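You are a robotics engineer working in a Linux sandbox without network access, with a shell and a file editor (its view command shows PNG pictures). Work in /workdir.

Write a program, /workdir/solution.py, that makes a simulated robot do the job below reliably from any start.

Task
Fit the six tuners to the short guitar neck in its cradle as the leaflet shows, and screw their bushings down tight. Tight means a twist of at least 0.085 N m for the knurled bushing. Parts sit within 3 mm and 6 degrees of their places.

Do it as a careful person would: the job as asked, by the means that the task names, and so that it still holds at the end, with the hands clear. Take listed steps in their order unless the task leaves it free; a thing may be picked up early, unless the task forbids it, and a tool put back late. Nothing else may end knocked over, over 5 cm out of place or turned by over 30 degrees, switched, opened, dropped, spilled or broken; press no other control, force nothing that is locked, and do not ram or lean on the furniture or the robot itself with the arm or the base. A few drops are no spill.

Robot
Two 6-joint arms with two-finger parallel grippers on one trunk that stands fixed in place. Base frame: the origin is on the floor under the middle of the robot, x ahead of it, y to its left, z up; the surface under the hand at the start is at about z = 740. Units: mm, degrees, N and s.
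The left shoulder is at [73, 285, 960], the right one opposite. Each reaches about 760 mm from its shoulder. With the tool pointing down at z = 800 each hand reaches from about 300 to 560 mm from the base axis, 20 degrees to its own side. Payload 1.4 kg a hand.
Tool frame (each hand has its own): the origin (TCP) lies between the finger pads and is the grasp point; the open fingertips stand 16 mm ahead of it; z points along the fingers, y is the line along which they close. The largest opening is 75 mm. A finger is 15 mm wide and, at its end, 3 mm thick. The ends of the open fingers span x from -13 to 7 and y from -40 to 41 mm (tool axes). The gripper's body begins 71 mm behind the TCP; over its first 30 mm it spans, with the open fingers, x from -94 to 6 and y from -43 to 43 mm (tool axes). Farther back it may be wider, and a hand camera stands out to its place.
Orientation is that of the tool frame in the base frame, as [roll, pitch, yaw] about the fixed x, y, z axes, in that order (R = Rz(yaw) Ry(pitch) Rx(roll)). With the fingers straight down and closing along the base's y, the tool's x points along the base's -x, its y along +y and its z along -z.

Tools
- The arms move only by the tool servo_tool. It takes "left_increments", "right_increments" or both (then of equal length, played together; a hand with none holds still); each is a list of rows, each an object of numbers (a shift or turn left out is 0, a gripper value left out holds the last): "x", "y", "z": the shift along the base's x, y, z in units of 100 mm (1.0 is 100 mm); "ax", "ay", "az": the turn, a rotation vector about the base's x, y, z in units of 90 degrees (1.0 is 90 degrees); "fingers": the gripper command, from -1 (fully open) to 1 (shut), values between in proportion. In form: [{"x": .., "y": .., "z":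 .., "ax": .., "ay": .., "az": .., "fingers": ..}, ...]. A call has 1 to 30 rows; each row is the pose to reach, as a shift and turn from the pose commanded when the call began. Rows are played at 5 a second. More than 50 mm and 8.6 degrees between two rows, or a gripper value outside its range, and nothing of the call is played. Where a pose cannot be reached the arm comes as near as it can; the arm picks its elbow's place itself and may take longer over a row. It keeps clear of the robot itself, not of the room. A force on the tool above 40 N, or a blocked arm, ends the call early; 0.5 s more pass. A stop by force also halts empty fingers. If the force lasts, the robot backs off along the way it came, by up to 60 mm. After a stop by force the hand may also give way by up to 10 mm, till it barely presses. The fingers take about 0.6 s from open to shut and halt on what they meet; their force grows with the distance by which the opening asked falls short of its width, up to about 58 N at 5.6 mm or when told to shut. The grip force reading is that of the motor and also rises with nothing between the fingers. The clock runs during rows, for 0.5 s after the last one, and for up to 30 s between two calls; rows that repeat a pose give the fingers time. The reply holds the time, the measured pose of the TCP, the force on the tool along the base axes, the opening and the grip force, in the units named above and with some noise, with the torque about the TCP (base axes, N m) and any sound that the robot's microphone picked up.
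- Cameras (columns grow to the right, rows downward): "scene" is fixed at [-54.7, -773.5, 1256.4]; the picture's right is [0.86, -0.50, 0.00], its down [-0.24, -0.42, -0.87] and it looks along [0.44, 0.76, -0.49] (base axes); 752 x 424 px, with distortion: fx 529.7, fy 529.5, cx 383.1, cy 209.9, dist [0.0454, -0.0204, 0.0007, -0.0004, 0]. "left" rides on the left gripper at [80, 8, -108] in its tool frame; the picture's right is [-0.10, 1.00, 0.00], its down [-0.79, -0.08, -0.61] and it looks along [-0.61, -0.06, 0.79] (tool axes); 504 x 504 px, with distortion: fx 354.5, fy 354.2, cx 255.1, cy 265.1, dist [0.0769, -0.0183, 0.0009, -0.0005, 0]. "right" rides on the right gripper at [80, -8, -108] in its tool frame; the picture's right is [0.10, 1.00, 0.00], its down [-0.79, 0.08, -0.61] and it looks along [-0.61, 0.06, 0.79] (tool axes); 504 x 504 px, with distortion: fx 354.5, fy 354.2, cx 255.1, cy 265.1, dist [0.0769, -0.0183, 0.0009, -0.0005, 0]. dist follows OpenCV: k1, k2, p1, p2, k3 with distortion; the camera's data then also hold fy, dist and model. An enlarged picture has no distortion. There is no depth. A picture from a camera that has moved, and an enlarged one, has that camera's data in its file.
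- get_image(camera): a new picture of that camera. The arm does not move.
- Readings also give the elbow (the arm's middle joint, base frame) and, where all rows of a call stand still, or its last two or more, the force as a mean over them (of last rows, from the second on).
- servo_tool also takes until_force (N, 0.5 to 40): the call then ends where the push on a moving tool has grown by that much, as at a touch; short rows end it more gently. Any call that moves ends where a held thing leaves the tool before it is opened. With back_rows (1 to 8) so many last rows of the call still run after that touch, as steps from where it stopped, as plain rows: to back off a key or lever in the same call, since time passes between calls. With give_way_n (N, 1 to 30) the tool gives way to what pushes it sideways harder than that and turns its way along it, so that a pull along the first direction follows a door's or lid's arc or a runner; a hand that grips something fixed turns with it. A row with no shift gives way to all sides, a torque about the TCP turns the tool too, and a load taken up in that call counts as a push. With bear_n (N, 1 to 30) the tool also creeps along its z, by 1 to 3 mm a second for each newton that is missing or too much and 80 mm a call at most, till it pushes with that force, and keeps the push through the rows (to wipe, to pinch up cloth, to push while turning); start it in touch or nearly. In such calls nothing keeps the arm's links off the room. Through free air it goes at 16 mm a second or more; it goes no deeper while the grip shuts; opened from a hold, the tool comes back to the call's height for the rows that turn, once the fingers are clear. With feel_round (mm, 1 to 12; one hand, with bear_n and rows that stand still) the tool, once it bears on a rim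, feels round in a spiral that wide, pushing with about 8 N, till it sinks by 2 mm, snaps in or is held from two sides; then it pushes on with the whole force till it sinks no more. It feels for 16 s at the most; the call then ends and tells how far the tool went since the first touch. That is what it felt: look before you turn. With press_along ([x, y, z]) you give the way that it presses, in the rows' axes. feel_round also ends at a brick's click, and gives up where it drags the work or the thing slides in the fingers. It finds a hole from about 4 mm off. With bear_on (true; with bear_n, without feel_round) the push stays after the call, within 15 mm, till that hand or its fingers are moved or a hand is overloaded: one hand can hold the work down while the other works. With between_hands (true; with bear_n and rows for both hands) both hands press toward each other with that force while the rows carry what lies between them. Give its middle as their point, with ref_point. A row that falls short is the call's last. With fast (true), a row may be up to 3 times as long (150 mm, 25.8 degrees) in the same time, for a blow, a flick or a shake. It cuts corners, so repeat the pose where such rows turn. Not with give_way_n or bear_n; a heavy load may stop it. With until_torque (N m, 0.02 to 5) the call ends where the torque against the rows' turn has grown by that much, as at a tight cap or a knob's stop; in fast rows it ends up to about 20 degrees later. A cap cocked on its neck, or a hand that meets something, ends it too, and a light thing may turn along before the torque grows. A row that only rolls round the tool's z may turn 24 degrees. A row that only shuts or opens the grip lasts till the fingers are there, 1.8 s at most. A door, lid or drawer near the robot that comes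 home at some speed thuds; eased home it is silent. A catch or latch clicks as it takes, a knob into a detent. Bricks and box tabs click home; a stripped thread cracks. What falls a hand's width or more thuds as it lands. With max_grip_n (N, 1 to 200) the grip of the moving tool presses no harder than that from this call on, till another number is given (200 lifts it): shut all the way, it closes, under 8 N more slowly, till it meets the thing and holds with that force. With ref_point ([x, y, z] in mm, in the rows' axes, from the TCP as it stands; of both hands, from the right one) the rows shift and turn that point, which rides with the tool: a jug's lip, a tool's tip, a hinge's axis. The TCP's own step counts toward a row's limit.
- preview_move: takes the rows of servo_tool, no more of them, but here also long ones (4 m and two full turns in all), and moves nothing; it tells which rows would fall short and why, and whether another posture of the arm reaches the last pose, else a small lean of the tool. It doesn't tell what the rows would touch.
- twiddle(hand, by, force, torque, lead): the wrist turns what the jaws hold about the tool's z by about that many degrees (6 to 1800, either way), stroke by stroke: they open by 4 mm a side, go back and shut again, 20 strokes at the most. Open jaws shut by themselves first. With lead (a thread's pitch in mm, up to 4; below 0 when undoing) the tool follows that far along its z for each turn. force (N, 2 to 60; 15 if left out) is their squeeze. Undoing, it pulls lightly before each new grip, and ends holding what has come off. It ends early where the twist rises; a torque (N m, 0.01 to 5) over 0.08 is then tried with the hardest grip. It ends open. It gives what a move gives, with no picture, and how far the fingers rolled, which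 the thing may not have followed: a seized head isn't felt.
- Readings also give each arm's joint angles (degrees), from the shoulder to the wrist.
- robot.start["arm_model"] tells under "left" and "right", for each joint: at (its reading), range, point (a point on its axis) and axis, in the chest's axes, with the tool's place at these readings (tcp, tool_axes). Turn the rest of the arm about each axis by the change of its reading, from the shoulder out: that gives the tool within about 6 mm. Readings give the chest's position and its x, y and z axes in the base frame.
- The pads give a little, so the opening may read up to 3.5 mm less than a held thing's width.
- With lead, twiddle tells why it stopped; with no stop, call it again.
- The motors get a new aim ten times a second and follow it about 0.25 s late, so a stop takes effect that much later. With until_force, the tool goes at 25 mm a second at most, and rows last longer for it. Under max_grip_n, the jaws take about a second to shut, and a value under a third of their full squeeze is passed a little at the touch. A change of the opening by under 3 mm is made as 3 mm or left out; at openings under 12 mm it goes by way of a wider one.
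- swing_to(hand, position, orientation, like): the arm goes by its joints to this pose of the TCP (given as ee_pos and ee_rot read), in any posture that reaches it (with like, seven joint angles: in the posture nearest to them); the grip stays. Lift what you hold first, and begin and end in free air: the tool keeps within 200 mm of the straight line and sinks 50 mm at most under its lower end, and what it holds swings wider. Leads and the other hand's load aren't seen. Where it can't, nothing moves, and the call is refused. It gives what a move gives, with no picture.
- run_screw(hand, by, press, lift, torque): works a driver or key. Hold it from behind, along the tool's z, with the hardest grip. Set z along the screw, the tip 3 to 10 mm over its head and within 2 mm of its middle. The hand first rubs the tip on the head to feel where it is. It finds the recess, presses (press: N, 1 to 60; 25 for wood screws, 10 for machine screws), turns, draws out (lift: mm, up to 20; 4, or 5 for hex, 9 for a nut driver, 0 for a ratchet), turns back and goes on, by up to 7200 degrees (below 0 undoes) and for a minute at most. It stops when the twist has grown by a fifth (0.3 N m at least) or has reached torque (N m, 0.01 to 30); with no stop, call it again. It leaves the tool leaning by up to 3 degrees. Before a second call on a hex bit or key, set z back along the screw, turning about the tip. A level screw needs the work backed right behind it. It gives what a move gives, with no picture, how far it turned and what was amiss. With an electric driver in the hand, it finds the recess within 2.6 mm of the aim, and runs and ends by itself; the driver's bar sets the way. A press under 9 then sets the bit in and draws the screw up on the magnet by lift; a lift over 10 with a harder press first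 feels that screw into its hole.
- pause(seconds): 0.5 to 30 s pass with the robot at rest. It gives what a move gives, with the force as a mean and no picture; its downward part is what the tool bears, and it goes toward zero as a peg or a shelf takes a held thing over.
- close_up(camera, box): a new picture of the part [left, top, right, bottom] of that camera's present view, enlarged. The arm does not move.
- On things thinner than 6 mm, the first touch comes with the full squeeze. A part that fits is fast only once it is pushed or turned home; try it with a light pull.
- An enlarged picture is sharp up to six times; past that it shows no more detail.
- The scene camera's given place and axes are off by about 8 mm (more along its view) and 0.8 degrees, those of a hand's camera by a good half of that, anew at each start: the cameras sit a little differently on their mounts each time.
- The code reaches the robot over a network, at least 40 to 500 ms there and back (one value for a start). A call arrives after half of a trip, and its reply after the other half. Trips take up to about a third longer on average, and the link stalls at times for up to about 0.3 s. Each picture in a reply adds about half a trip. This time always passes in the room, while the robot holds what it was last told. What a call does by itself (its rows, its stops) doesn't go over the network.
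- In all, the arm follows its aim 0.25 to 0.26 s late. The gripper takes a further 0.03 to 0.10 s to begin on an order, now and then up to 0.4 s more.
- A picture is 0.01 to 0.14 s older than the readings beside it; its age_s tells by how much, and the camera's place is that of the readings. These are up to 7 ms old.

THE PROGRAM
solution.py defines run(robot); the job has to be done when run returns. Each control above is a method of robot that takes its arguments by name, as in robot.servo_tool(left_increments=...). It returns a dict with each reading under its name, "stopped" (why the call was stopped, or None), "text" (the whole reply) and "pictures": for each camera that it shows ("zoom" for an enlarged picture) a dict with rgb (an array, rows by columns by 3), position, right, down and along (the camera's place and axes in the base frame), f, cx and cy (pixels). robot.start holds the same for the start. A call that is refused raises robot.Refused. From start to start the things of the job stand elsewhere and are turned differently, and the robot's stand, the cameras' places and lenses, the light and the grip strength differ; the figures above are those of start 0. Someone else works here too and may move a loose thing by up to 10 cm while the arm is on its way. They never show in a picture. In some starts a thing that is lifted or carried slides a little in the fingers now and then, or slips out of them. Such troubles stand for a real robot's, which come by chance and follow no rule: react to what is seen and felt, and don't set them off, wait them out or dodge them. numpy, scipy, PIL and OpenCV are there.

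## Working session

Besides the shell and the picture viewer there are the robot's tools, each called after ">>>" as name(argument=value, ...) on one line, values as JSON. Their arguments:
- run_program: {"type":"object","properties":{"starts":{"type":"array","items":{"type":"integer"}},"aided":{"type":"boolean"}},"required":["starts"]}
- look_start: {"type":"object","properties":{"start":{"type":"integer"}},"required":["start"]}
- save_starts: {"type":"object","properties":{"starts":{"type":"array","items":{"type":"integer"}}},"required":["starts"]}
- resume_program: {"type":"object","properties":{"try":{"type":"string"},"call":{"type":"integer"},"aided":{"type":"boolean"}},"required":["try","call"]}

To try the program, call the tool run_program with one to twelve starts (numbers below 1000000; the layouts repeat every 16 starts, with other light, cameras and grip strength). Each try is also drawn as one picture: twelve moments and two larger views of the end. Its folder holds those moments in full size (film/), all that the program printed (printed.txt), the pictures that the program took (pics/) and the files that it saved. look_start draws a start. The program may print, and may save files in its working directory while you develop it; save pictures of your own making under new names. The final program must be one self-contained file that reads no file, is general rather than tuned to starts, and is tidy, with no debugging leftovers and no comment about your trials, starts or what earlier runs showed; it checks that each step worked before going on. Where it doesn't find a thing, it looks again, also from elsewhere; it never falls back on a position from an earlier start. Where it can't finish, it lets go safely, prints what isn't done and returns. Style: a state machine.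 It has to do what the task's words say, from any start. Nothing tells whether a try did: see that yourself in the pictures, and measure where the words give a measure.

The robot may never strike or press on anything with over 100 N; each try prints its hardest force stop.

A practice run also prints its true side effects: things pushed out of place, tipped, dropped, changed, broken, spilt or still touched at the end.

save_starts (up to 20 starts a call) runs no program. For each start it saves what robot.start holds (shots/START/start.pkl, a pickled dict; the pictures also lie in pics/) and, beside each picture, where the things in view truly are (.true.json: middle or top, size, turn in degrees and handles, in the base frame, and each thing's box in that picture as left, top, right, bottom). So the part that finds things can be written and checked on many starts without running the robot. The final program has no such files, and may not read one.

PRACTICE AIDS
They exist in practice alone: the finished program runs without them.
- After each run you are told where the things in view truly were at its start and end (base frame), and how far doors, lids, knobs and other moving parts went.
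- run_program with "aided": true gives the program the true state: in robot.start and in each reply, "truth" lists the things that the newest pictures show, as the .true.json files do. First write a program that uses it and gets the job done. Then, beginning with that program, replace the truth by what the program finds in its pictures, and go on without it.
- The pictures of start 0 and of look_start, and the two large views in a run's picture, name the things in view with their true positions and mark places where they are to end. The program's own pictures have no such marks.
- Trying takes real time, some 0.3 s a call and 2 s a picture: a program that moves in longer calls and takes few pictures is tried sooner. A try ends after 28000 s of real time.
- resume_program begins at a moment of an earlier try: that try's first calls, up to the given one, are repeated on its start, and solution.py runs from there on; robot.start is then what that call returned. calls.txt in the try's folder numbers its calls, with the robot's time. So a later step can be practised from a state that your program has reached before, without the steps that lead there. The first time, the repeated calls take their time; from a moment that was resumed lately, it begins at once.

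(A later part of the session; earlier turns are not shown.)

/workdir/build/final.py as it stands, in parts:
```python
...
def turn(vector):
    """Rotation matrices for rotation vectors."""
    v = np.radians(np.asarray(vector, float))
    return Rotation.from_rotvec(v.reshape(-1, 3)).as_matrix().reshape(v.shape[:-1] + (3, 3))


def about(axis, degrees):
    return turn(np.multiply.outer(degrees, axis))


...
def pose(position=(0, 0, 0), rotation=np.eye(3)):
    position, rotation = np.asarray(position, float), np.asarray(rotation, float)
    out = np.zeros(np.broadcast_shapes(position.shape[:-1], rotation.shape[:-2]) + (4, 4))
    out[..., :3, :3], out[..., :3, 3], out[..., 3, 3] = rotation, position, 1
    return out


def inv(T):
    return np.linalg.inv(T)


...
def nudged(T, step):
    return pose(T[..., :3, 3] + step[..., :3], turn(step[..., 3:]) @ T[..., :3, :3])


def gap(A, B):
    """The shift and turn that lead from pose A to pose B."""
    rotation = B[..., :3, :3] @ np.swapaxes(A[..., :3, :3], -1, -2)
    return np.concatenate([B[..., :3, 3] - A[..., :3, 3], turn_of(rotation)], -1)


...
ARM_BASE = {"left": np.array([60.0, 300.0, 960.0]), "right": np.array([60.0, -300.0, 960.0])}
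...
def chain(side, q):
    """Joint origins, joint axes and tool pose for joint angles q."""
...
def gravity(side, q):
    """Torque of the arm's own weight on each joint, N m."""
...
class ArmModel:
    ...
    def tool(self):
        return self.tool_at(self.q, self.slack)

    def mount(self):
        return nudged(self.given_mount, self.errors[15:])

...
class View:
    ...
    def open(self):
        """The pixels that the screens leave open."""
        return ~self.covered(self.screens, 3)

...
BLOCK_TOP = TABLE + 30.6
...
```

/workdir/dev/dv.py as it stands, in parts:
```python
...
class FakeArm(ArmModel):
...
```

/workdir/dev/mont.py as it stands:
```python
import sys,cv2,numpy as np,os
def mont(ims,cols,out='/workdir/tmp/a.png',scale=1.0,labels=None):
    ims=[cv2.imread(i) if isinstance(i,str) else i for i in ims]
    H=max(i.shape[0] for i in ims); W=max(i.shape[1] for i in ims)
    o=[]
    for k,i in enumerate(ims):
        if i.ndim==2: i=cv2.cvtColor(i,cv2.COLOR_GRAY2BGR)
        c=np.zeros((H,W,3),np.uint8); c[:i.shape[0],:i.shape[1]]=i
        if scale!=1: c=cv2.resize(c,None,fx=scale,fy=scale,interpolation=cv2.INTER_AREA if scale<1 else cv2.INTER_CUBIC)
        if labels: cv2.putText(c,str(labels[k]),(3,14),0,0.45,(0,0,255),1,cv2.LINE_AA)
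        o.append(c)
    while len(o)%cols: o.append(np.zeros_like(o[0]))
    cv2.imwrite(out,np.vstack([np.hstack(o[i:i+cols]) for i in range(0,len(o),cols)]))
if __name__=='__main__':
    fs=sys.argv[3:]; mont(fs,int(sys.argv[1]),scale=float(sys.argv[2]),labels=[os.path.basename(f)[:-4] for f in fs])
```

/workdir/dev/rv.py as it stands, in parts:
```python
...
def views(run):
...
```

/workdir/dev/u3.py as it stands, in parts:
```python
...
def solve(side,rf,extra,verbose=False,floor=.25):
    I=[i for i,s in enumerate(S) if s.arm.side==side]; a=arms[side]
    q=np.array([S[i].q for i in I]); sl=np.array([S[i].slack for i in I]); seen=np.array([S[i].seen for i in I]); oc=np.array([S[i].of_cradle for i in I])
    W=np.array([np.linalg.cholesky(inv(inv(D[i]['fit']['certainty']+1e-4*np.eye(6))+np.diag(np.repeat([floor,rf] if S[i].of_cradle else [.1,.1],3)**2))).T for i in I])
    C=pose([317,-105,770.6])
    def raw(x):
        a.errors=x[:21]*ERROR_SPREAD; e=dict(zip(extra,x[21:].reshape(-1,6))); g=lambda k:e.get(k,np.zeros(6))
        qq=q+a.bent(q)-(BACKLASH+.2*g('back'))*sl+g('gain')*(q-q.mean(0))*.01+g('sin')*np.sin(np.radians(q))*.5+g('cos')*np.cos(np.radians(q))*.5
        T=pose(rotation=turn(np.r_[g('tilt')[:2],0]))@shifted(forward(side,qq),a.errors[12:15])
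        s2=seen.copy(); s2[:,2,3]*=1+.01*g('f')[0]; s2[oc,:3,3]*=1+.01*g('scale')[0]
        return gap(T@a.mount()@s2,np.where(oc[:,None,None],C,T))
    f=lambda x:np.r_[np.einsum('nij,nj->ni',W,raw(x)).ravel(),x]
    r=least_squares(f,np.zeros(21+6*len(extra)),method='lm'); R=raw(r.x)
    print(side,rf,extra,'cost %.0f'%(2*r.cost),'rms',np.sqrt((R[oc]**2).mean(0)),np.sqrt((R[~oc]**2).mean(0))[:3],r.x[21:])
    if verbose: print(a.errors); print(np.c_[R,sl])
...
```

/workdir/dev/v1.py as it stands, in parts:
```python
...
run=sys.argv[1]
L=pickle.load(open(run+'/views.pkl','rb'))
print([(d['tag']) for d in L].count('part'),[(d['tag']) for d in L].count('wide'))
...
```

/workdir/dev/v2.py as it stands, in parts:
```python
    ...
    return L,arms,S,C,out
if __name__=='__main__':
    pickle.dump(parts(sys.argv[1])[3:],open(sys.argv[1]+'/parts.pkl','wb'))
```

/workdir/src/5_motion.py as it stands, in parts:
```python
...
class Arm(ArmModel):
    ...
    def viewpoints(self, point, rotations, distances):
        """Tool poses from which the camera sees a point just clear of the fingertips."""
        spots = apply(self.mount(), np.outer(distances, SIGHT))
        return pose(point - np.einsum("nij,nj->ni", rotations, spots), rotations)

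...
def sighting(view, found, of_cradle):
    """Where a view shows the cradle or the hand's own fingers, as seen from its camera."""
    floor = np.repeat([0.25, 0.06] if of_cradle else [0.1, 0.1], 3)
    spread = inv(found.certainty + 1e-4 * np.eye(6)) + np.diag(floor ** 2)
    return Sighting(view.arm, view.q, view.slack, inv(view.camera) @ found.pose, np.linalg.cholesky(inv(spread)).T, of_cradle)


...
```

>>> run_program(starts=[0,13,15], aided=true)

```text
start 0: the program ran to its end; ended at 190 s after 126 calls; force stops 0; side effects: none; picture: runs/032_start0/film.png
truly, at the start (base frame, mm): short guitar neck middle [472.0, 124.0, 753.0], turned -88.0 degrees; sealed tuner middle [332.0, -445.0, 760.0], turned -9.0 degrees; sealed tuner middle [625.0, -275.0, 760.0], turned -54.0 degrees; sealed tuner middle [337.0, -310.0, 769.0], turned 180.0 degrees; sealed tuner middle [397.0, -320.0, 769.0], turned -163.0 degrees; sealed tuner middle [207.0, -170.0, 760.0], turned -8.0 degrees; sealed tuner middle [526.0, -226.0, 760.0], turned -2.0 degrees; knurled bushing middle [215.0, -1.0, 746.0], turned -2.0 degrees; knurled bushing middle [347.0, -204.0, 746.0], turned 155.0 degrees; knurled bushing middle [331.0, -257.0, 755.0], turned -41.0 degrees; knurled bushing middle [396.0, -188.0, 746.0], turned -160.0 degrees; knurled bushing middle [525.0, -289.0, 746.0], turned -42.0 degrees; tuner board middle [357.0, -285.0, 749.0], turned -90.0 degrees; neck cradle middle [317.0, 120.0, 765.0], turned -90.0 degrees; red patch lead middle [439.0, -567.0, 743.0]; tuner leaflet middle [663.0, -21.0, 873.0], turned -93.0 degrees
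truly, at the end (base frame, mm): short guitar neck middle [472.0, 124.0, 753.0], turned -88.0 degrees; sealed tuner middle [332.0, -445.0, 760.0], turned -9.0 degrees; sealed tuner middle [625.0, -275.0, 760.0], turned -54.0 degrees; sealed tuner middle [337.0, -310.0, 769.0], turned 180.0 degrees; sealed tuner middle [397.0, -320.0, 769.0], turned -163.0 degrees; sealed tuner middle [207.0, -170.0, 760.0], turned -8.0 degrees; sealed tuner middle [526.0, -226.0, 760.0], turned -2.0 degrees; knurled bushing middle [215.0, -1.0, 746.0], turned -2.0 degrees; knurled bushing middle [347.0, -204.0, 746.0], turned 155.0 degrees; knurled bushing middle [331.0, -257.0, 755.0], turned -41.0 degrees; knurled bushing middle [396.0, -188.0, 746.0], turned -160.0 degrees; knurled bushing middle [525.0, -289.0, 746.0], turned -42.0 degrees; tuner board middle [357.0, -285.0, 749.0], turned -90.0 degrees; neck cradle middle [317.0, 120.0, 765.0], turned -90.0 degrees
truly, parts that move: shipping box right front ear turns from 90 (shut) to 0 (open) degrees: -0 at the start, -0 to -0 on the way, -0 at the end; shipping box right side turns from 90 (shut) to 0 (open) degrees: 0 at the start, 0 to 0 on the way, 0 at the end
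 [  19.   -4.  131.   39.  -26. -112.] pred err [-1.93  2.47 -0.71  0.75  0.2   0.34] sup 0.63 misfit max 11.7 [92 t=136 real=128 pics=46]
  43 [  7.  -4. 139.  26. -36. -40.] pred err [-0.02  0.89 -0.06  0.39 -0.08  0.03] sup 0.60 misfit max 11.3 [94 t=139 real=131 pics=47]
  44 [  -3.  -18.  141.   43.  -38. -100.] pred err [ 0.24  0.09 -0.31  0.24 -0.03 -0.13] sup 0.54 misfit max 11.2 [96 t=142 real=134 pics=48]
  45 [ -23.  -37.  140.   66.  -39. -107.] pred err [-1.56  0.81 -1.65 -0.07  0.23  0.19] sup 0.59 misfit max 11.4 [98 t=145 real=136 pics=49]
  46 [-26.  -1. 123.  74. -40. -58.] pred err [-0.93  0.28 -1.16  0.09  0.06 -0.2 ] sup 0.61 misfit max 11.6 [100 t=148 real=139 pics=50]
  47 [   4.   13.  107.   66.  -33. -106.] pred err [-1.55  1.23 -0.33  0.8   0.16 -0.13] sup 0.60 misfit max 11.4 [102 t=151 real=142 pics=51]
  48 [  27.   20.   99.   64.  -18. -112.] pred err [-1.86  0.85 -0.65  0.92  0.58  0.1 ] sup 0.65 misfit max 11.1 [104 t=154 real=145 pics=52]
  49 [ 20.  15. 107.  53. -20. -12.] pred err [ 0.33  0.48 -0.19  0.51  0.28  0.2 ] sup 0.60 misfit max 11.2 [106 t=158 real=148 pics=53]
  50 [ 10.  32.  94.  66. -27.  24.] pred err [-2.09  0.93 -0.12  0.57  0.46  0.3 ] sup 0.62 misfit max 11.2 [108 t=161 real=151 pics=54]
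  51 [  1.  24. 112.  51. -39.  -0.] pred err [-0.97  0.72  0.09  0.42  0.1   0.14] sup 0.59 misfit max 11.4 [110 t=163 real=153 pics=55]
  52 [-10.  36.  95.  78. -41.   4.] pred err [-1.07  0.65 -0.75  0.4  -0.02  0.05] sup 0.59 misfit max 11.6 [112 t=166 real=155 pics=56]
  53 [  5.  18. 100.  71. -28. 101.] pred err [-1.    0.65  1.04  0.73  0.16  0.12] sup 0.63 misfit max 11.5 [114 t=169 real=159 pics=57]
  54 [ 17. -22. 117.  68. -18.  64.] pred err [-0.83  1.96  0.59  0.31  0.78  0.32] sup 0.65 misfit max 11.6 [116 t=172 real=162 pics=58]
  55 [ 33.   0.  92.  81.  -2. -29.] pred err [ 0.44  1.19 -0.21  0.31  0.5   0.27] sup 0.58 misfit max 11.5 [118 t=176 real=164 pics=59]
  56 [ 29.  37.  74.  80. -13. -65.] pred err [-1.92 -0.1  -0.18  0.84  0.86  0.01] sup 0.64 misfit max 11.7 [120 t=179 real=167 pics=60]
  57 [ 55.  38.  78.  81.  13. -93.] pred err [0.37 0.22 0.81 0.83 0.76 0.06] sup 0.64 misfit max 11.7 [122 t=182 real=170 pics=61]
  58 [ 48. -32. 141.  40.   9. -27.] pred err [ 0.61  0.04 -0.42  0.05  0.37 -0.03] sup 0.61 misfit max 11.7 [124 t=186 real=172 pics=62]
  59 [ 86. -43. 138.  62.  37. -93.] pred err [ 0.76 -0.01 -0.74 -0.24  0.45  0.01] sup 0.62 misfit max 12.0 [126 t=189 real=176 pics=63]

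start 13: the program ran to its end; ended at 202 s after 126 calls; force stops 0; side effects: none; picture: runs/032_start13/film.png
truly, at the start (base frame, mm): short guitar neck middle [566.0, 180.0, 753.0], turned -97.0 degrees; sealed tuner middle [367.0, -169.0, 769.0], turned 37.0 degrees; sealed tuner middle [708.0, -308.0, 760.0], turned 125.0 degrees; sealed tuner middle [437.0, -260.0, 769.0], turned 180.0 degrees; sealed tuner middle [498.0, -284.0, 769.0], turned 72.0 degrees; sealed tuner middle [328.0, -80.0, 760.0], turned 35.0 degrees; sealed tuner middle [631.0, -204.0, 760.0], turned -63.0 degrees; knurled bushing middle [759.0, -302.0, 746.0], turned -97.0 degrees; knurled bushing middle [293.0, -283.0, 746.0], turned -34.0 degrees; knurled bushing middle [492.0, -236.0, 755.0], turned -32.0 degrees; knurled bushing middle [456.0, -154.0, 746.0], turned -42.0 degrees; knurled bushing middle [517.0, -144.0, 746.0], turned -85.0 degrees; knurled bushing middle [606.0, -253.0, 746.0], turned -61.0 degrees; neck cradle middle [417.0, 170.0, 765.0], turned -90.0 degrees; red plug middle [519.0, -600.0, 746.0], turned 90.0 degrees; red patch lead middle [539.0, -517.0, 743.0]
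truly, at the end (base frame, mm): short guitar neck middle [566.0, 180.0, 753.0], turned -97.0 degrees; sealed tuner middle [367.0, -169.0, 769.0], turned 37.0 degrees; sealed tuner middle [708.0, -308.0, 760.0], turned 125.0 degrees; sealed tuner middle [437.0, -260.0, 769.0], turned 180.0 degrees; sealed tuner middle [498.0, -284.0, 769.0], turned 72.0 degrees; sealed tuner middle [328.0, -80.0, 760.0], turned 35.0 degrees; sealed tuner middle [631.0, -204.0, 760.0], turned -63.0 degrees; knurled bushing middle [759.0, -302.0, 746.0], turned -97.0 degrees; knurled bushing middle [293.0, -283.0, 746.0], turned -34.0 degrees; knurled bushing middle [492.0, -236.0, 755.0], turned -32.0 degrees; knurled bushing middle [456.0, -154.0, 746.0], turned -42.0 degrees; knurled bushing middle [517.0, -144.0, 746.0], turned -85.0 degrees; knurled bushing middle [606.0, -253.0, 746.0], turned -61.0 degrees; tuner board middle [457.0, -235.0, 749.0], turned -90.0 degrees; neck cradle middle [417.0, 170.0, 765.0], turned -90.0 degrees; carton middle [417.0, 660.0, 750.0], turned 0.0 degrees
truly, parts that move: shipping box right front ear turns from 90 (shut) to 0 (open) degrees: -0 at the start, -0 to -0 on the way, -0 at the end
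3 pics=45]
  42 [  7.  25. 108.  45. -35.  96.] pred err [-0.47  0.74  0.01 -0.35 -0.3   0.07] sup 0.67 misfit max 10.0 [92 t=140 real=135 pics=46]
  43 [ -7.  18. 122.  37. -52.  51.] pred err [ 0.45  0.07 -1.11  0.1  -0.12 -0.09] sup 0.62 misfit max 10.0 [94 t=143 real=138 pics=47]
  44 [-14.  31.  88.  85. -49.  17.] pred err [-0.16  0.84 -0.66  0.15 -0.08 -0.1 ] sup 0.63 misfit max 10.0 [96 t=145 real=140 pics=48]
  45 [ -5.  41.  85.  75. -50. 106.] pred err [-1.57  0.54 -1.09  0.32  0.21  0.  ] sup 0.64 misfit max 10.2 [98 t=149 real=143 pics=49]
  46 [  5.  19.  82.  82. -32.  51.] pred err [ 0.04  1.11 -0.48  0.29 -0.19  0.07] sup 0.62 misfit max 10.1 [100 t=152 real=146 pics=50]
  47 [ 22.  36.  89.  58. -10.  93.] pred err [ 0.12 -0.28  0.56  0.71  0.28  0.04] sup 0.57 misfit max 10.0 [102 t=155 real=149 pics=51]
  48 [ 30.  12. 114.  37.  -1.  71.] pred err [-0.16  0.27 -0.15  0.19  0.27  0.09] sup 0.59 misfit max 10.1 [104 t=158 real=152 pics=52]
  49 [ 45.  -3. 103.  66.   9.  25.] pred err [ 1.79 -1.41 -0.03  0.12  0.15 -0.19] sup 0.56 misfit max 9.9 [106 t=161 real=155 pics=53]
  50 [55. 14. 84. 79. 18. 66.] pred err [1.93 0.24 0.64 0.46 0.28 0.01] sup 0.58 misfit max 9.7 [108 t=164 real=157 pics=54]
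  51 [ 81.  23.  99.  76.  49. -34.] pred err [-0.66 -0.45  0.28  0.22  0.8   0.03] sup 0.66 misfit max 10.0 [110 t=168 real=160 pics=55]
  52 [ 46.  -0. 144.   6.  22. 110.] pred err [ 0.18 -1.4   0.15  0.05  0.48 -0.28] sup 0.57 misfit max 9.9 [112 t=174 real=165 pics=56]
  53 [  42.   -3.  151.   -6.    5. -102.] pred err [-0.52  0.2  -1.11 -0.01  0.11 -0.06] sup 0.61 misfit max 9.8 [114 t=180 real=170 pics=57]
  54 [  20.  -15.  145.   17.  -20. -110.] pred err [-1.    0.55 -0.76  0.04  0.17  0.12] sup 0.59 misfit max 9.9 [116 t=182 real=172 pics=58]
  55 [  -2.  -26.  143.   36.  -35. -108.] pred err [-0.49  0.66 -0.81 -0.   -0.08  0.03] sup 0.59 misfit max 10.0 [118 t=185 real=174 pics=59]
  56 [ 23. -15. 120.  52. -10. -65.] pred err [ 1.16 -1.29 -0.08  0.03 -0.11 -0.12] sup 0.62 misfit max 9.8 [120 t=188 real=177 pics=60]
  57 [  30.  -38.  144.   36.   -3. -112.] pred err [-0.29 -0.57 -0.49 -0.11  0.02  0.03] sup 0.63 misfit max 9.8 [122 t=191 real=179 pics=61]
  58 [ 13.  -9. 115.  57. -25.  94.] pred err [ 0.05 -0.68  0.97  0.09  0.12  0.03] sup 0.59 misfit max 9.8 [124 t=197 real=184 pics=62]
  59 [  30.   43.   72.   74.  -20. -110.] pred err [-1.69  1.48 -1.01  0.59  0.37  0.19] sup 0.64 misfit max 9.9 [126 t=202 real=189 pics=63]

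start 15: the program ran to its end; ended at 197 s after 126 calls; force stops 0; side effects: none; picture: runs/032_start15/film.png
truly, at the start (base frame, mm): short guitar neck middle [482.0, 205.0, 753.0], turned -90.0 degrees; sealed tuner middle [240.0, -220.0, 760.0], turned -91.0 degrees; sealed tuner middle [691.0, -235.0, 760.0], turned 57.0 degrees; sealed tuner middle [387.0, -260.0, 769.0], turned -180.0 degrees; sealed tuner middle [427.0, -260.0, 769.0], turned -180.0 degrees; sealed tuner middle [252.0, -78.0, 760.0], turned 13.0 degrees; sealed tuner middle [507.0, -260.0, 769.0], turned -180.0 degrees; knurled bushing middle [503.0, -315.0, 746.0], turned 136.0 degrees; knurled bushing middle [255.0, -179.0, 746.0], turned -153.0 degrees; knurled bushing middle [387.0, -199.0, 755.0], turned 90.0 degrees; knurled bushing middle [477.0, -198.0, 755.0], turned -99.0 degrees; knurled bushing middle [449.0, -124.0, 746.0], turned -171.0 degrees; knurled bushing middle [569.0, -165.0, 746.0], turned 155.0 degrees; tuner board middle [407.0, -235.0, 749.0], turned -90.0 degrees; neck cradle middle [367.0, 170.0, 765.0], turned -90.0 degrees; red patch lead middle [489.0, -516.0, 743.0]
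truly, at the end (base frame, mm): short guitar neck middle [482.0, 205.0, 753.0], turned -90.0 degrees; sealed tuner middle [240.0, -220.0, 760.0], turned -91.0 degrees; sealed tuner middle [691.0, -235.0, 760.0], turned 57.0 degrees; sealed tuner middle [387.0, -260.0, 769.0], turned -180.0 degrees; sealed tuner middle [427.0, -260.0, 769.0], turned -180.0 degrees; sealed tuner middle [252.0, -78.0, 760.0], turned 13.0 degrees; sealed tuner middle [507.0, -260.0, 769.0], turned -180.0 degrees; knurled bushing middle [503.0, -315.0, 746.0], turned 136.0 degrees; knurled bushing middle [255.0, -179.0, 746.0], turned -153.0 degrees; knurled bushing middle [387.0, -199.0, 755.0], turned 90.0 degrees; knurled bushing middle [477.0, -198.0, 755.0], turned -99.0 degrees; knurled bushing middle [449.0, -124.0, 746.0], turned -171.0 degrees; knurled bushing middle [569.0, -165.0, 746.0], turned 155.0 degrees; neck cradle middle [367.0, 170.0, 765.0], turned -90.0 degrees; tuner board middle [407.0, -235.0, 749.0], turned -90.0 degrees; shipping box right side middle [415.0, 769.0, 741.0], turned to 0.0 degrees (shut 90.0, open 0.0)
truly, parts that move: shipping box right front ear turns from 90 (shut) to 0 (open) degrees: -0 at the start, -0 to -0 on the way, -0 at the end; shipping box right side turns from 90 (shut) to 0 (open) degrees: 0 at the start, 0 to 0 on the way, 0 at the end
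0 t=139 real=126 pics=45]
  42 [  2.  42.  71.  82. -37. -16.] pred err [-0.23 -0.49 -2.2   0.31  0.29 -0.19] sup 0.59 misfit max 11.7 [92 t=143 real=129 pics=46]
  43 [ 13.  11.  86.  78. -21.  29.] pred err [ 1.02  1.3  -0.04  0.2  -0.12  0.15] sup 0.62 misfit max 11.8 [94 t=146 real=131 pics=47]
  44 [ 15.  -1. 100.  67. -15. -60.] pred err [-0.64 -0.81  1.14 -0.14 -0.04  0.05] sup 0.54 misfit max 11.8 [96 t=149 real=134 pics=48]
  45 [ 25. -11. 109.  62. -10.  40.] pred err [0.09 1.03 0.17 0.01 0.15 0.2 ] sup 0.58 misfit max 12.0 [98 t=153 real=137 pics=49]
  46 [ 32.   4. 123.  30.   2.  75.] pred err [-0.05  0.19  0.24  0.04  0.43  0.16] sup 0.59 misfit max 12.1 [100 t=156 real=139 pics=50]
  47 [ 17.  17. 108.  42. -19.  49.] pred err [-0.56  0.64 -0.75 -0.09  0.06  0.18] sup 0.51 misfit max 12.0 [102 t=158 real=141 pics=51]
  48 [ 32.  20. 108.  33. -11. -42.] pred err [-0.58  1.02 -0.41  0.31  0.2   0.16] sup 0.58 misfit max 12.0 [104 t=162 real=144 pics=52]
  49 [  50.   27.  102.   47.   11. -102.] pred err [-0.88  0.46 -0.51  0.66  0.51  0.09] sup 0.59 misfit max 11.9 [106 t=166 real=147 pics=53]
  50 [ 17.  -2. 138.  14. -29. -75.] pred err [-0.75  0.54 -0.43  0.21  0.06  0.14] sup 0.52 misfit max 11.9 [108 t=169 real=151 pics=54]
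  51 [  9.   5. 135.  12. -32.  29.] pred err [-0.17 -1.19 -1.   -0.07  0.06 -0.04] sup 0.59 misfit max 11.9 [110 t=173 real=154 pics=55]
  52 [-10.   9. 133.  31. -50.  49.] pred err [ 0.45 -0.92 -1.2  -0.15 -0.28 -0.02] sup 0.61 misfit max 11.6 [112 t=176 real=156 pics=56]
  53 [ -7.   3. 108.  67. -39.  59.] pred err [ 0.38  0.01 -0.08 -0.24  0.02  0.18] sup 0.60 misfit max 11.5 [114 t=179 real=159 pics=57]
  54 [ -3. -16. 125.  54. -36.  82.] pred err [ 0.18  0.05  0.24 -0.23 -0.16  0.2 ] sup 0.63 misfit max 11.6 [116 t=182 real=161 pics=58]
  55 [ 14. -11. 133.  32. -22.  97.] pred err [ 0.49 -0.35  0.94 -0.05  0.19  0.11] sup 0.59 misfit max 11.7 [118 t=184 real=163 pics=59]
  56 [ -7. -12. 155.   8. -45.  76.] pred err [-0.59 -0.92 -1.07 -0.23  0.03  0.04] sup 0.61 misfit max 11.7 [120 t=187 real=166 pics=60]
  57 [-19. -27. 146.  46. -49.  58.] pred err [ 0.87 -1.26 -0.64 -0.33 -0.19  0.03] sup 0.60 misfit max 11.5 [122 t=190 real=168 pics=61]
  58 [ -8.  31. 102.  63. -47. 105.] pred err [-1.33  0.2  -1.    0.34  0.12 -0.02] sup 0.65 misfit max 11.6 [124 t=193 real=171 pics=62]
  59 [ 53.  -7. 105.  62.  14. 110.] pred err [1.26 0.07 0.58 0.34 0.51 0.05] sup 0.54 misfit max 11.7 [126 t=197 real=174 pics=63]
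```

```bash
cd /workdir && cp solution.py dev/collect1.py; cd dev && cat > v3.py <<'E'
from dv import *
from scipy.optimize import least_squares
def load(run):
    L=pickle.load(open(run+'/views.pkl','rb')); D=[d for d in L if 'fit' in d and d['side']=='right' and d['fit']['support']>.45]
    tc=[t for d in L for t in d.get('truth',[]) if 'cradle' in t['name']][0]
    C=pose(np.r_[np.add(tc['centre'][:2],[0,-225]),BLOCK_TOP])
    seen=[];W=[]
    for d in D:
        a=FakeArm(d); cam=a.tool()@a.mount(); seen.append(inv(cam)@d['fit']['pose'])
        W.append(np.linalg.cholesky(inv(inv(d['fit']['certainty']+1e-4*np.eye(6))+np.diag(np.repeat([.3,.1] if d['tag']=='block' else [.1,.1],3)**2))).T)
    return dict(q=np.array([d['q'] for d in D]),sl=np.array([d['slack'] for d in D]),seen=np.array(seen),W=np.array(W),oc=np.array([d['tag']=='block' for d in D]),C=C,mount=D[0]['mount'],aim=np.array([d['aim'] for d in D]),D=D)
SIZES=dict(off=np.r_[2,2.5,2.5,4,3,3],sag=np.r_[.1,.4,.6,3,4,1],shift=np.full(3,15.),mount=np.r_[4,4,4,.6,.6,.6],tilt=np.ones(3)*1.5,back=np.full(6,.2),gain=np.full(6,.02),sin=np.ones(6),cos=np.ones(6),sin2=np.ones(6),cos2=np.ones(6),f=np.array([.01]),scale=np.array([.01]),axis=np.ones(18)*.7,link=np.ones(18)*2,poff=np.full(6,2.),lag=np.ones(6)*.5,tcp=np.r_[3,3,3,1,1,1.],cx=np.ones(2)*.01)
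def fk(side,q,axis=None,link=None):
    o,ax,T0=chain(side,np.zeros(6)); T=np.eye(4)
    for j in range(6):
        a=ax[j] if axis is None else turn(axis[3*j:3*j+3])@ax[j]; p=o[j]+(0 if link is None else link[3*j:3*j+3])
        R=about(a,q[:,j]); T=T@pose(p-R@p,R)
    return T@T0
def solve(d,terms,verbose=False,side='right'):
    q,sl,seen,oc,W=d['q'],d['sl'],d['seen'],d['oc'],d['W']; g=gravity(side,q)
    n=np.cumsum([0]+[len(SIZES[t]) for t in terms])
    def un(x): return {t:x[n[i]:n[i+1]]*SIZES[t] for i,t in enumerate(terms)}
    def raw(x):
        e=un(x); G=lambda k:e.get(k,0*SIZES[k]); r=np.radians(q)
        qq=q+G('off')+G('sag')*g-G('back')*sl+G('gain')*(q-[0,20,90,60,0,0])+G('sin')*np.sin(r)+G('cos')*np.cos(r)+G('sin2')*np.sin(2*r)+G('cos2')*np.cos(2*r)+G('lag')*(d['aim']-q)
        T=fk(side,qq,e.get('axis'),e.get('link'))
        if 'poff' in e: T[:,:3,3]=fk(side,qq+e['poff'])[:,:3,3]
        B=pose(ARM_BASE[side]); T=B@pose(G('shift'),turn(G('tilt')*[1,1,0]))@inv(B)@T@pose(G('tcp')[:3],turn(G('tcp')[3:]))
        s2=seen.copy(); s2[:,2,3]*=1+G('f')[0]; s2[oc,:3,3]*=1+G('scale')[0]; s2[:,:2,3]+=G('cx')*s2[:,2:3,3]
        return gap(T@nudged(d['mount'],G('mount'))@s2,np.where(oc[:,None,None],d['C'],T))
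    f=lambda x:np.r_[np.einsum('nij,nj->ni',W,raw(x)).ravel(),x]
    r=least_squares(f,np.zeros(n[-1]),method='lm'); R=raw(r.x); e=un(r.x)
    print(terms[4:],'cost %.0f'%(2*r.cost),'rms',np.sqrt((R[oc]**2).mean(0)),np.sqrt((R[~oc]**2).mean(0))[:3],*[e[t]*(100 if SIZES[t][0]<.05 else 1) for t in terms[4:]][-1:])
    if verbose:
        for t in terms: print('    ',t,e[t]*(100 if SIZES[t][0]<.05 else 1))
    return R,e
BASE=['off','sag','shift','mount']
if __name__=='__main__':
  for run in sys.argv[1:]:
    d=load(run); print(run,len(d['q']))
    for ex in ([],['tilt'],['back'],['gain'],['sin','cos'],['f'],['scale'],['axis'],['link'],['poff'],['lag'],['tcp']): solve(d,BASE+ex)
E
python3 v3.py ../runs/032_start0 ../runs/032_start13 ../runs/032_start15
```

```text
../runs/032_start0 63
[] cost 1953 rms [0.68 0.77 0.62 0.43 0.67 0.15] [0.49 0.33 0.72]
['tilt'] cost 629 rms [0.55 0.55 0.5  0.19 0.19 0.11] [0.4  0.28 0.59] [-0.24 -1.44  0.  ]
['back'] cost 1886 rms [0.69 0.76 0.61 0.42 0.65 0.14] [0.46 0.31 0.7 ] [0.02 0.07 0.04 0.04 0.01 0.04]
['gain'] cost 1830 rms [0.68 0.71 0.59 0.44 0.65 0.15] [0.52 0.37 0.9 ] [-0.08  0.84  0.51  0.42  2.6   0.04]
['sin', 'cos'] cost 1730 rms [0.66 0.72 0.59 0.42 0.64 0.16] [0.51 0.37 0.91] [ 0.17  0.75 -0.27  0.08  0.7  -0.11]
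['f'] cost 1952 rms [0.68 0.77 0.63 0.43 0.66 0.15] [0.46 0.3  0.68] [0.09]
['scale'] cost 1950 rms [0.67 0.77 0.62 0.43 0.67 0.15] [0.55 0.39 0.83] [-0.12]
['axis'] cost 581 rms [0.53 0.56 0.47 0.18 0.19 0.12] [0.23 0.16 0.55] [-0.1  -1.42  0.   -0.07 -0.    0.18  0.03 -0.    0.23  0.14  0.    0.2  -0.    0.17  0.17  0.26  0.16 -0.  ]
['link'] cost 1148 rms [0.6  0.65 0.5  0.34 0.4  0.19] [0.28 0.27 0.63] [ 0.46 -4.57  0.   -0.26  0.    0.82 -0.53  0.    1.7  -2.8   0.    0.68  0.   -3.8   4.48  0.47 -1.18  0.  ]
['poff'] cost 1502 rms [0.69 0.81 0.62 0.34 0.52 0.18] [0.3  0.22 0.53] [ 0.01 -0.07 -0.16  0.23 -0.69  1.97]
['lag'] cost 1892 rms [0.68 0.77 0.61 0.43 0.66 0.13] [0.5  0.33 0.71] [-0.07 -0.08  0.01  0.01 -0.03 -0.17]
['tcp'] cost 1697 rms [0.65 0.72 0.61 0.4  0.65 0.17] [0.29 0.3  0.67] [-0.42  1.69 -1.24  0.16  0.02 -0.2 ]
../runs/032_start13 63
[] cost 1391 rms [0.8  0.89 0.56 0.25 0.36 0.16] [0.23 0.12 0.82]
['tilt'] cost 1096 rms [0.78 0.86 0.51 0.2  0.21 0.14] [0.17 0.14 0.77] [ 0.03 -0.83  0.  ]
['back'] cost 1252 rms [0.78 0.8  0.55 0.25 0.35 0.15] [0.24 0.13 0.82] [0.07 0.04 0.02 0.04 0.05 0.09]
['gain'] cost 1330 rms [0.74 0.9  0.56 0.25 0.36 0.16] [0.22 0.12 0.78] [-0.03  0.08  0.18  0.45  2.12 -0.  ]
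['sin', 'cos'] cost 1312 rms [0.7  0.91 0.6  0.25 0.37 0.16] [0.2  0.12 0.7 ] [-0.3   0.25 -0.13 -0.06 -0.31 -0.06]
['f'] cost 1389 rms [0.81 0.88 0.56 0.25 0.36 0.16] [0.25 0.14 0.87] [0.08]
['scale'] cost 1385 rms [0.79 0.9  0.57 0.25 0.37 0.16] [0.21 0.07 0.69] [-0.15]
['axis'] cost 930 rms [0.69 0.8  0.48 0.2  0.2  0.14] [0.21 0.15 0.8 ] [-0.03 -0.85  0.   -0.21 -0.   -0.23 -0.1   0.   -0.16 -0.07 -0.   -0.01  0.    0.03 -0.08 -0.1   0.05 -0.  ]
['link'] cost 1271 rms [0.77 0.89 0.53 0.24 0.32 0.17] [0.15 0.06 0.62] [ 0.03 -0.19  0.   -0.26  0.    2.29 -1.4   0.    2.56 -0.65  0.    1.38  0.   -0.64  3.46 -0.02  0.11  0.  ]
['poff'] cost 1304 rms [0.77 0.9  0.56 0.23 0.32 0.17] [0.21 0.13 0.75] [-0.24  0.02  0.26 -0.56 -0.31 -0.13]
['lag'] cost 1356 rms [0.8  0.88 0.56 0.25 0.36 0.15] [0.23 0.11 0.82] [-0.02 -0.05 -0.   -0.02 -0.02 -0.13]
['tcp'] cost 1336 rms [0.77 0.87 0.57 0.25 0.37 0.16] [0.15 0.06 0.66] [ 0.06  0.2  -2.17 -0.03 -0.03  0.33]
../runs/032_start15 63
[] cost 1497 rms [0.76 0.81 0.53 0.34 0.43 0.17] [0.18 0.29 1.12]
['tilt'] cost 935 rms [0.69 0.77 0.5  0.24 0.17 0.13] [0.13 0.26 0.9 ] [ 0.13 -1.17  0.  ]
['back'] cost 1402 rms [0.72 0.79 0.5  0.34 0.42 0.16] [0.16 0.27 1.1 ] [0.06 0.06 0.02 0.01 0.05 0.07]
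['gain'] cost 1420 rms [0.73 0.79 0.58 0.34 0.43 0.17] [0.16 0.27 0.85] [ 0.18 -1.34  0.5   0.71  1.91  0.01]
['sin', 'cos'] cost 1314 rms [0.7  0.77 0.58 0.33 0.41 0.16] [0.15 0.25 0.69] [-0.19  0.72 -0.18  0.2   0.16 -0.18]
['f'] cost 1493 rms [0.74 0.82 0.55 0.34 0.44 0.17] [0.13 0.22 0.98] [-0.18]
['scale'] cost 1465 rms [0.72 0.82 0.59 0.34 0.44 0.17] [0.04 0.08 0.53] [-0.41]
['axis'] cost 879 rms [0.68 0.74 0.51 0.24 0.17 0.13] [0.06 0.17 0.77] [ 0.06 -1.11  0.    0.04  0.   -0.05  0.06 -0.   -0.11  0.   -0.   -0.14 -0.    0.02 -0.21 -0.09 -0.06  0.  ]
['link'] cost 1312 rms [0.73 0.84 0.48 0.3  0.36 0.18] [0.05 0.03 0.07] [-0.12 -1.33  0.    0.44  0.    1.51 -1.04  0.    2.48 -0.85  0.    1.58  0.   -1.26  2.39 -0.64  0.05  0.  ]
['poff'] cost 1377 rms [0.74 0.83 0.54 0.32 0.36 0.18] [0.24 0.39 1.11] [-0.22 -0.44  0.06  0.03 -0.46  0.04]
['lag'] cost 1437 rms [0.72 0.81 0.53 0.35 0.41 0.16] [0.16 0.27 1.05] [-0.01 -0.14 -0.05  0.   -0.03 -0.1 ]
['tcp'] cost 1421 rms [0.73 0.79 0.53 0.32 0.44 0.18] [0.06 0.03 0.07] [ 0.48  0.47 -2.63  0.07 -0.13  0.31]
```

```bash
cd /workdir/dev && python3 - <<'E'
import re
s=open('v3.py').read()
s=s.replace("cx=np.ones(2)*.01)","cx=np.ones(2)*.01,tload=np.ones(4)*.2,sload=np.ones(6))")
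s=s.replace("        B=pose(ARM_BASE[side]); T=","        M=g[:,1:2]*np.c_[np.cos(r[:,0]),np.sin(r[:,0])]; T=pose(M@G('sload').reshape(2,3))@pose(ARM_BASE[side],turn(np.c_[M@G('tload').reshape(2,2),0*q[:,0]]))@pose(-ARM_BASE[side])@T\n        B=pose(ARM_BASE[side]); T=")
s=s[:s.index("if __name__")]
open('v3.py','w').write(s)
E
cat > v4.py <<'E'
from v3 import *
for run in sys.argv[1:]:
    d=load(run); print(run,len(d['q']))
    B=BASE+['tilt']
    solve(d,B+['back','tcp'],True)
    for ex in (['tload'],['sload'],['gain'],['sin','cos'],['sin2','cos2'],['f'],['cx'],['scale'],['axis'],['link'],['poff'],['lag']): solve(d,B+['back','tcp']+ex)
E
python3 v4.py ../runs/032_start0 ../runs/032_start13 ../runs/032_start15 | cut -c1-230
```

```text
../runs/032_start0 63
['tilt', 'back', 'tcp'] cost 524 rms [0.51 0.53 0.49 0.16 0.19 0.11] [0.3  0.3  0.67] [-0.27  0.75 -1.55 -0.05  0.01 -0.03]
     off [-0.14  0.79  0.17  2.8  -0.8   0.31]
     sag [0.   0.04 0.02 0.63 0.9  0.  ]
     shift [12.35 -2.02 -5.12]
     mount [ 2.89  0.03 -4.33 -0.3  -0.06  0.61]
     tilt [-0.22 -1.38  0.  ]
     back [0.03 0.05 0.01 0.03 0.02 0.03]
     tcp [-0.27  0.75 -1.55 -0.05  0.01 -0.03]
['tilt', 'back', 'tcp', 'tload'] cost 516 rms [0.51 0.52 0.48 0.17 0.19 0.11] [0.3  0.3  0.67] [-0.01  0.11 -0.11  0.01]
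['tilt', 'back', 'tcp', 'sload'] cost 497 rms [0.51 0.52 0.47 0.16 0.18 0.1 ] [0.3  0.3  0.68] [ 0.08 -0.02 -0.14 -0.09  0.06 -0.1 ]
['tilt', 'back', 'tcp', 'gain'] cost 510 rms [0.51 0.52 0.49 0.16 0.18 0.11] [0.3  0.3  0.68] [ 0.1   0.75  0.06  0.11  1.21 -0.  ]
['tilt', 'back', 'tcp', 'sin', 'cos'] cost 482 rms [0.49 0.5  0.49 0.16 0.18 0.11] [0.3  0.3  0.68] [ 0.    0.67 -0.01  0.07  0.13 -0.05]
['tilt', 'back', 'tcp', 'sin2', 'cos2'] cost 443 rms [0.47 0.5  0.46 0.16 0.18 0.1 ] [0.3  0.3  0.68] [-0.02  0.18  0.05 -0.14 -0.01 -0.04]
['tilt', 'back', 'tcp', 'f'] cost 520 rms [0.51 0.53 0.49 0.16 0.19 0.11] [0.3  0.3  0.67] [-0.2]
['tilt', 'back', 'tcp', 'cx'] cost 519 rms [0.52 0.52 0.49 0.16 0.19 0.11] [0.3  0.3  0.67] [-0.04 -0.18]
['tilt', 'back', 'tcp', 'scale'] cost 522 rms [0.51 0.53 0.49 0.16 0.19 0.11] [0.3  0.3  0.68] [-0.15]
['tilt', 'back', 'tcp', 'axis'] cost 500 rms [0.5  0.52 0.45 0.17 0.19 0.11] [0.3  0.3  0.67] [ 0.12 -0.28  0.    0.08 -0.   -0.01  0.08 -0.    0.03  0.04  0.   -0.   -0.   -0.27 -0.04  0.05 -0.27  0.  ]
['tilt', 'back', 'tcp', 'link'] cost 503 rms [0.5  0.53 0.46 0.16 0.19 0.11] [0.3  0.3  0.67] [-0.53 -0.47  0.    0.65  0.    0.25 -0.01  0.    0.55 -0.5   0.    0.05  0.   -0.02 -0.25  0.51  0.1   0.  ]
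['tilt', 'back', 'tcp', 'poff'] cost 520 rms [0.51 0.53 0.48 0.16 0.19 0.11] [0.3  0.3  0.67] [ 0.07  0.03 -0.21  0.2  -0.    0.21]
['tilt', 'back', 'tcp', 'lag'] cost 493 rms [0.5  0.51 0.49 0.16 0.18 0.1 ] [0.3  0.3  0.68] [-0.03 -0.12 -0.07 -0.04 -0.09 -0.1 ]
../runs/032_start13 63
['tilt', 'back', 'tcp'] cost 901 rms [0.72 0.77 0.49 0.21 0.21 0.12] [0.15 0.06 0.66] [ 0.06 -0.18 -1.92 -0.11  0.    0.4 ]
     off [ 0.22  0.16  0.09 -3.58  0.71  3.5 ]
     sag [0.   0.05 0.01 0.49 0.72 0.  ]
     shift [-13.94  -0.96  -1.09]
     mount [-1.46 -1.24 -1.68 -0.26  0.12  0.16]
     tilt [-0.05 -0.81  0.  ]
     back [0.07 0.04 0.03 0.06 0.04 0.1 ]
     tcp [ 0.06 -0.18 -1.92 -0.11  0.    0.4 ]
['tilt', 'back', 'tcp', 'tload'] cost 855 rms [0.69 0.74 0.52 0.2  0.21 0.12] [0.15 0.06 0.66] [-0.03  0.22 -0.21  0.01]
['tilt', 'back', 'tcp', 'sload'] cost 796 rms [0.64 0.74 0.51 0.2  0.2  0.12] [0.15 0.06 0.66] [ 0.04 -0.19 -0.23 -0.04  0.2  -0.15]
['tilt', 'back', 'tcp', 'gain'] cost 865 rms [0.69 0.77 0.49 0.2  0.2  0.12] [0.15 0.06 0.66] [-0.05  0.2  -0.18  0.09  1.78 -0.01]
['tilt', 'back', 'tcp', 'sin', 'cos'] cost 814 rms [0.65 0.76 0.53 0.21 0.19 0.12] [0.15 0.06 0.66] [-0.35  0.43  0.13  0.29 -0.47 -0.  ]
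['tilt', 'back', 'tcp', 'sin2', 'cos2'] cost 772 rms [0.61 0.76 0.51 0.2  0.2  0.12] [0.15 0.06 0.66] [-0.05  0.15  0.04 -0.1  -0.16 -0.  ]
['tilt', 'back', 'tcp', 'f'] cost 901 rms [0.73 0.76 0.49 0.21 0.2  0.12] [0.15 0.06 0.66] [0.07]
['tilt', 'back', 'tcp', 'cx'] cost 880 rms [0.71 0.77 0.49 0.2  0.2  0.12] [0.15 0.06 0.66] [ 0.31 -0.13]
['tilt', 'back', 'tcp', 'scale'] cost 901 rms [0.73 0.77 0.49 0.21 0.2  0.12] [0.15 0.06 0.66] [0.05]
['tilt', 'back', 'tcp', 'axis'] cost 758 rms [0.6  0.73 0.47 0.2  0.2  0.12] [0.15 0.06 0.66] [-0.15 -0.15  0.   -0.32  0.   -0.21 -0.14 -0.   -0.09 -0.06 -0.    0.06 -0.    0.43  0.06  0.04  0.43 -0.  ]
['tilt', 'back', 'tcp', 'link'] cost 833 rms [0.68 0.72 0.52 0.21 0.21 0.13] [0.15 0.06 0.66] [-0.54  0.79  0.    0.24  0.    0.74 -0.5   0.    0.7   0.29  0.   -0.08  0.    0.28 -0.39  0.16 -0.74  0.  ]
['tilt', 'back', 'tcp', 'poff'] cost 831 rms [0.7  0.72 0.48 0.21 0.2  0.12] [0.15 0.06 0.66] [-0.18  0.23  0.22 -0.51  0.2  -0.29]
['tilt', 'back', 'tcp', 'lag'] cost 872 rms [0.7  0.76 0.49 0.21 0.21 0.11] [0.15 0.06 0.66] [-0.1  -0.01  0.01  0.   -0.14 -0.08]
../runs/032_start15 63
['tilt', 'back', 'tcp'] cost 788 rms [0.61 0.76 0.47 0.21 0.17 0.11] [0.06 0.03 0.07] [ 0.34 -0.07 -2.2  -0.06 -0.1   0.42]
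     off [-0.18  0.31  0.68  2.5  -1.14  3.69]
     sag [0.   0.05 0.01 0.52 0.65 0.  ]
     shift [14.2  -4.75 -4.51]
     mount [-4.2   2.66  3.08  0.31  0.43 -0.46]
     tilt [ 0.06 -1.13  0.  ]
     back [0.06 0.05 0.04 0.04 0.05 0.06]
     tcp [ 0.34 -0.07 -2.2  -0.06 -0.1   0.42]
['tilt', 'back', 'tcp', 'tload'] cost 735 rms [0.6  0.71 0.45 0.21 0.16 0.12] [0.06 0.03 0.07] [-0.03  0.09 -0.11  0.  ]
['tilt', 'back', 'tcp', 'sload'] cost 697 rms [0.59 0.72 0.43 0.21 0.18 0.11] [0.06 0.03 0.07] [ 0.24 -0.18 -0.06 -0.03  0.25 -0.05]
['tilt', 'back', 'tcp', 'gain'] cost 760 rms [0.61 0.75 0.45 0.21 0.17 0.1 ] [0.06 0.03 0.07] [ 0.16 -0.64 -0.02  0.21  0.72  0.01]
['tilt', 'back', 'tcp', 'sin', 'cos'] cost 677 rms [0.56 0.72 0.47 0.21 0.16 0.09] [0.06 0.03 0.07] [-0.23  0.71  0.01  0.35 -0.08 -0.06]
['tilt', 'back', 'tcp', 'sin2', 'cos2'] cost 637 rms [0.56 0.69 0.42 0.21 0.16 0.09] [0.06 0.03 0.07] [-0.08  0.26  0.07 -0.07 -0.03 -0.05]
['tilt', 'back', 'tcp', 'f'] cost 787 rms [0.6  0.76 0.48 0.21 0.17 0.11] [0.06 0.03 0.07] [-0.11]
['tilt', 'back', 'tcp', 'cx'] cost 782 rms [0.61 0.76 0.47 0.21 0.17 0.11] [0.06 0.03 0.07] [-0.02 -0.2 ]
['tilt', 'back', 'tcp', 'scale'] cost 788 rms [0.61 0.76 0.47 0.21 0.17 0.11] [0.06 0.03 0.07] [-0.03]
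['tilt', 'back', 'tcp', 'axis'] cost 725 rms [0.59 0.72 0.47 0.21 0.18 0.1 ] [0.05 0.03 0.07] [ 0.02 -0.19  0.   -0.02  0.   -0.02  0.04 -0.   -0.06 -0.02 -0.   -0.05  0.    0.41 -0.1  -0.02  0.3   0.  ]
['tilt', 'back', 'tcp', 'link'] cost 745 rms [0.58 0.75 0.44 0.2  0.18 0.12] [0.05 0.03 0.07] [-1.13  0.27  0.    1.36  0.    1.08 -0.54  0.    1.35  0.08  0.    0.23  0.    0.29 -1.67  0.21 -0.45  0.  ]
['tilt', 'back', 'tcp', 'poff'] cost 751 rms [0.6  0.74 0.47 0.21 0.17 0.12] [0.06 0.03 0.07] [-0.15 -0.21 -0.    0.11  0.16 -0.02]
['tilt', 'back', 'tcp', 'lag'] cost 750 rms [0.58 0.74 0.48 0.21 0.16 0.11] [0.06 0.03 0.07] [-0.04 -0.14 -0.04 -0.05 -0.07 -0.05]
```

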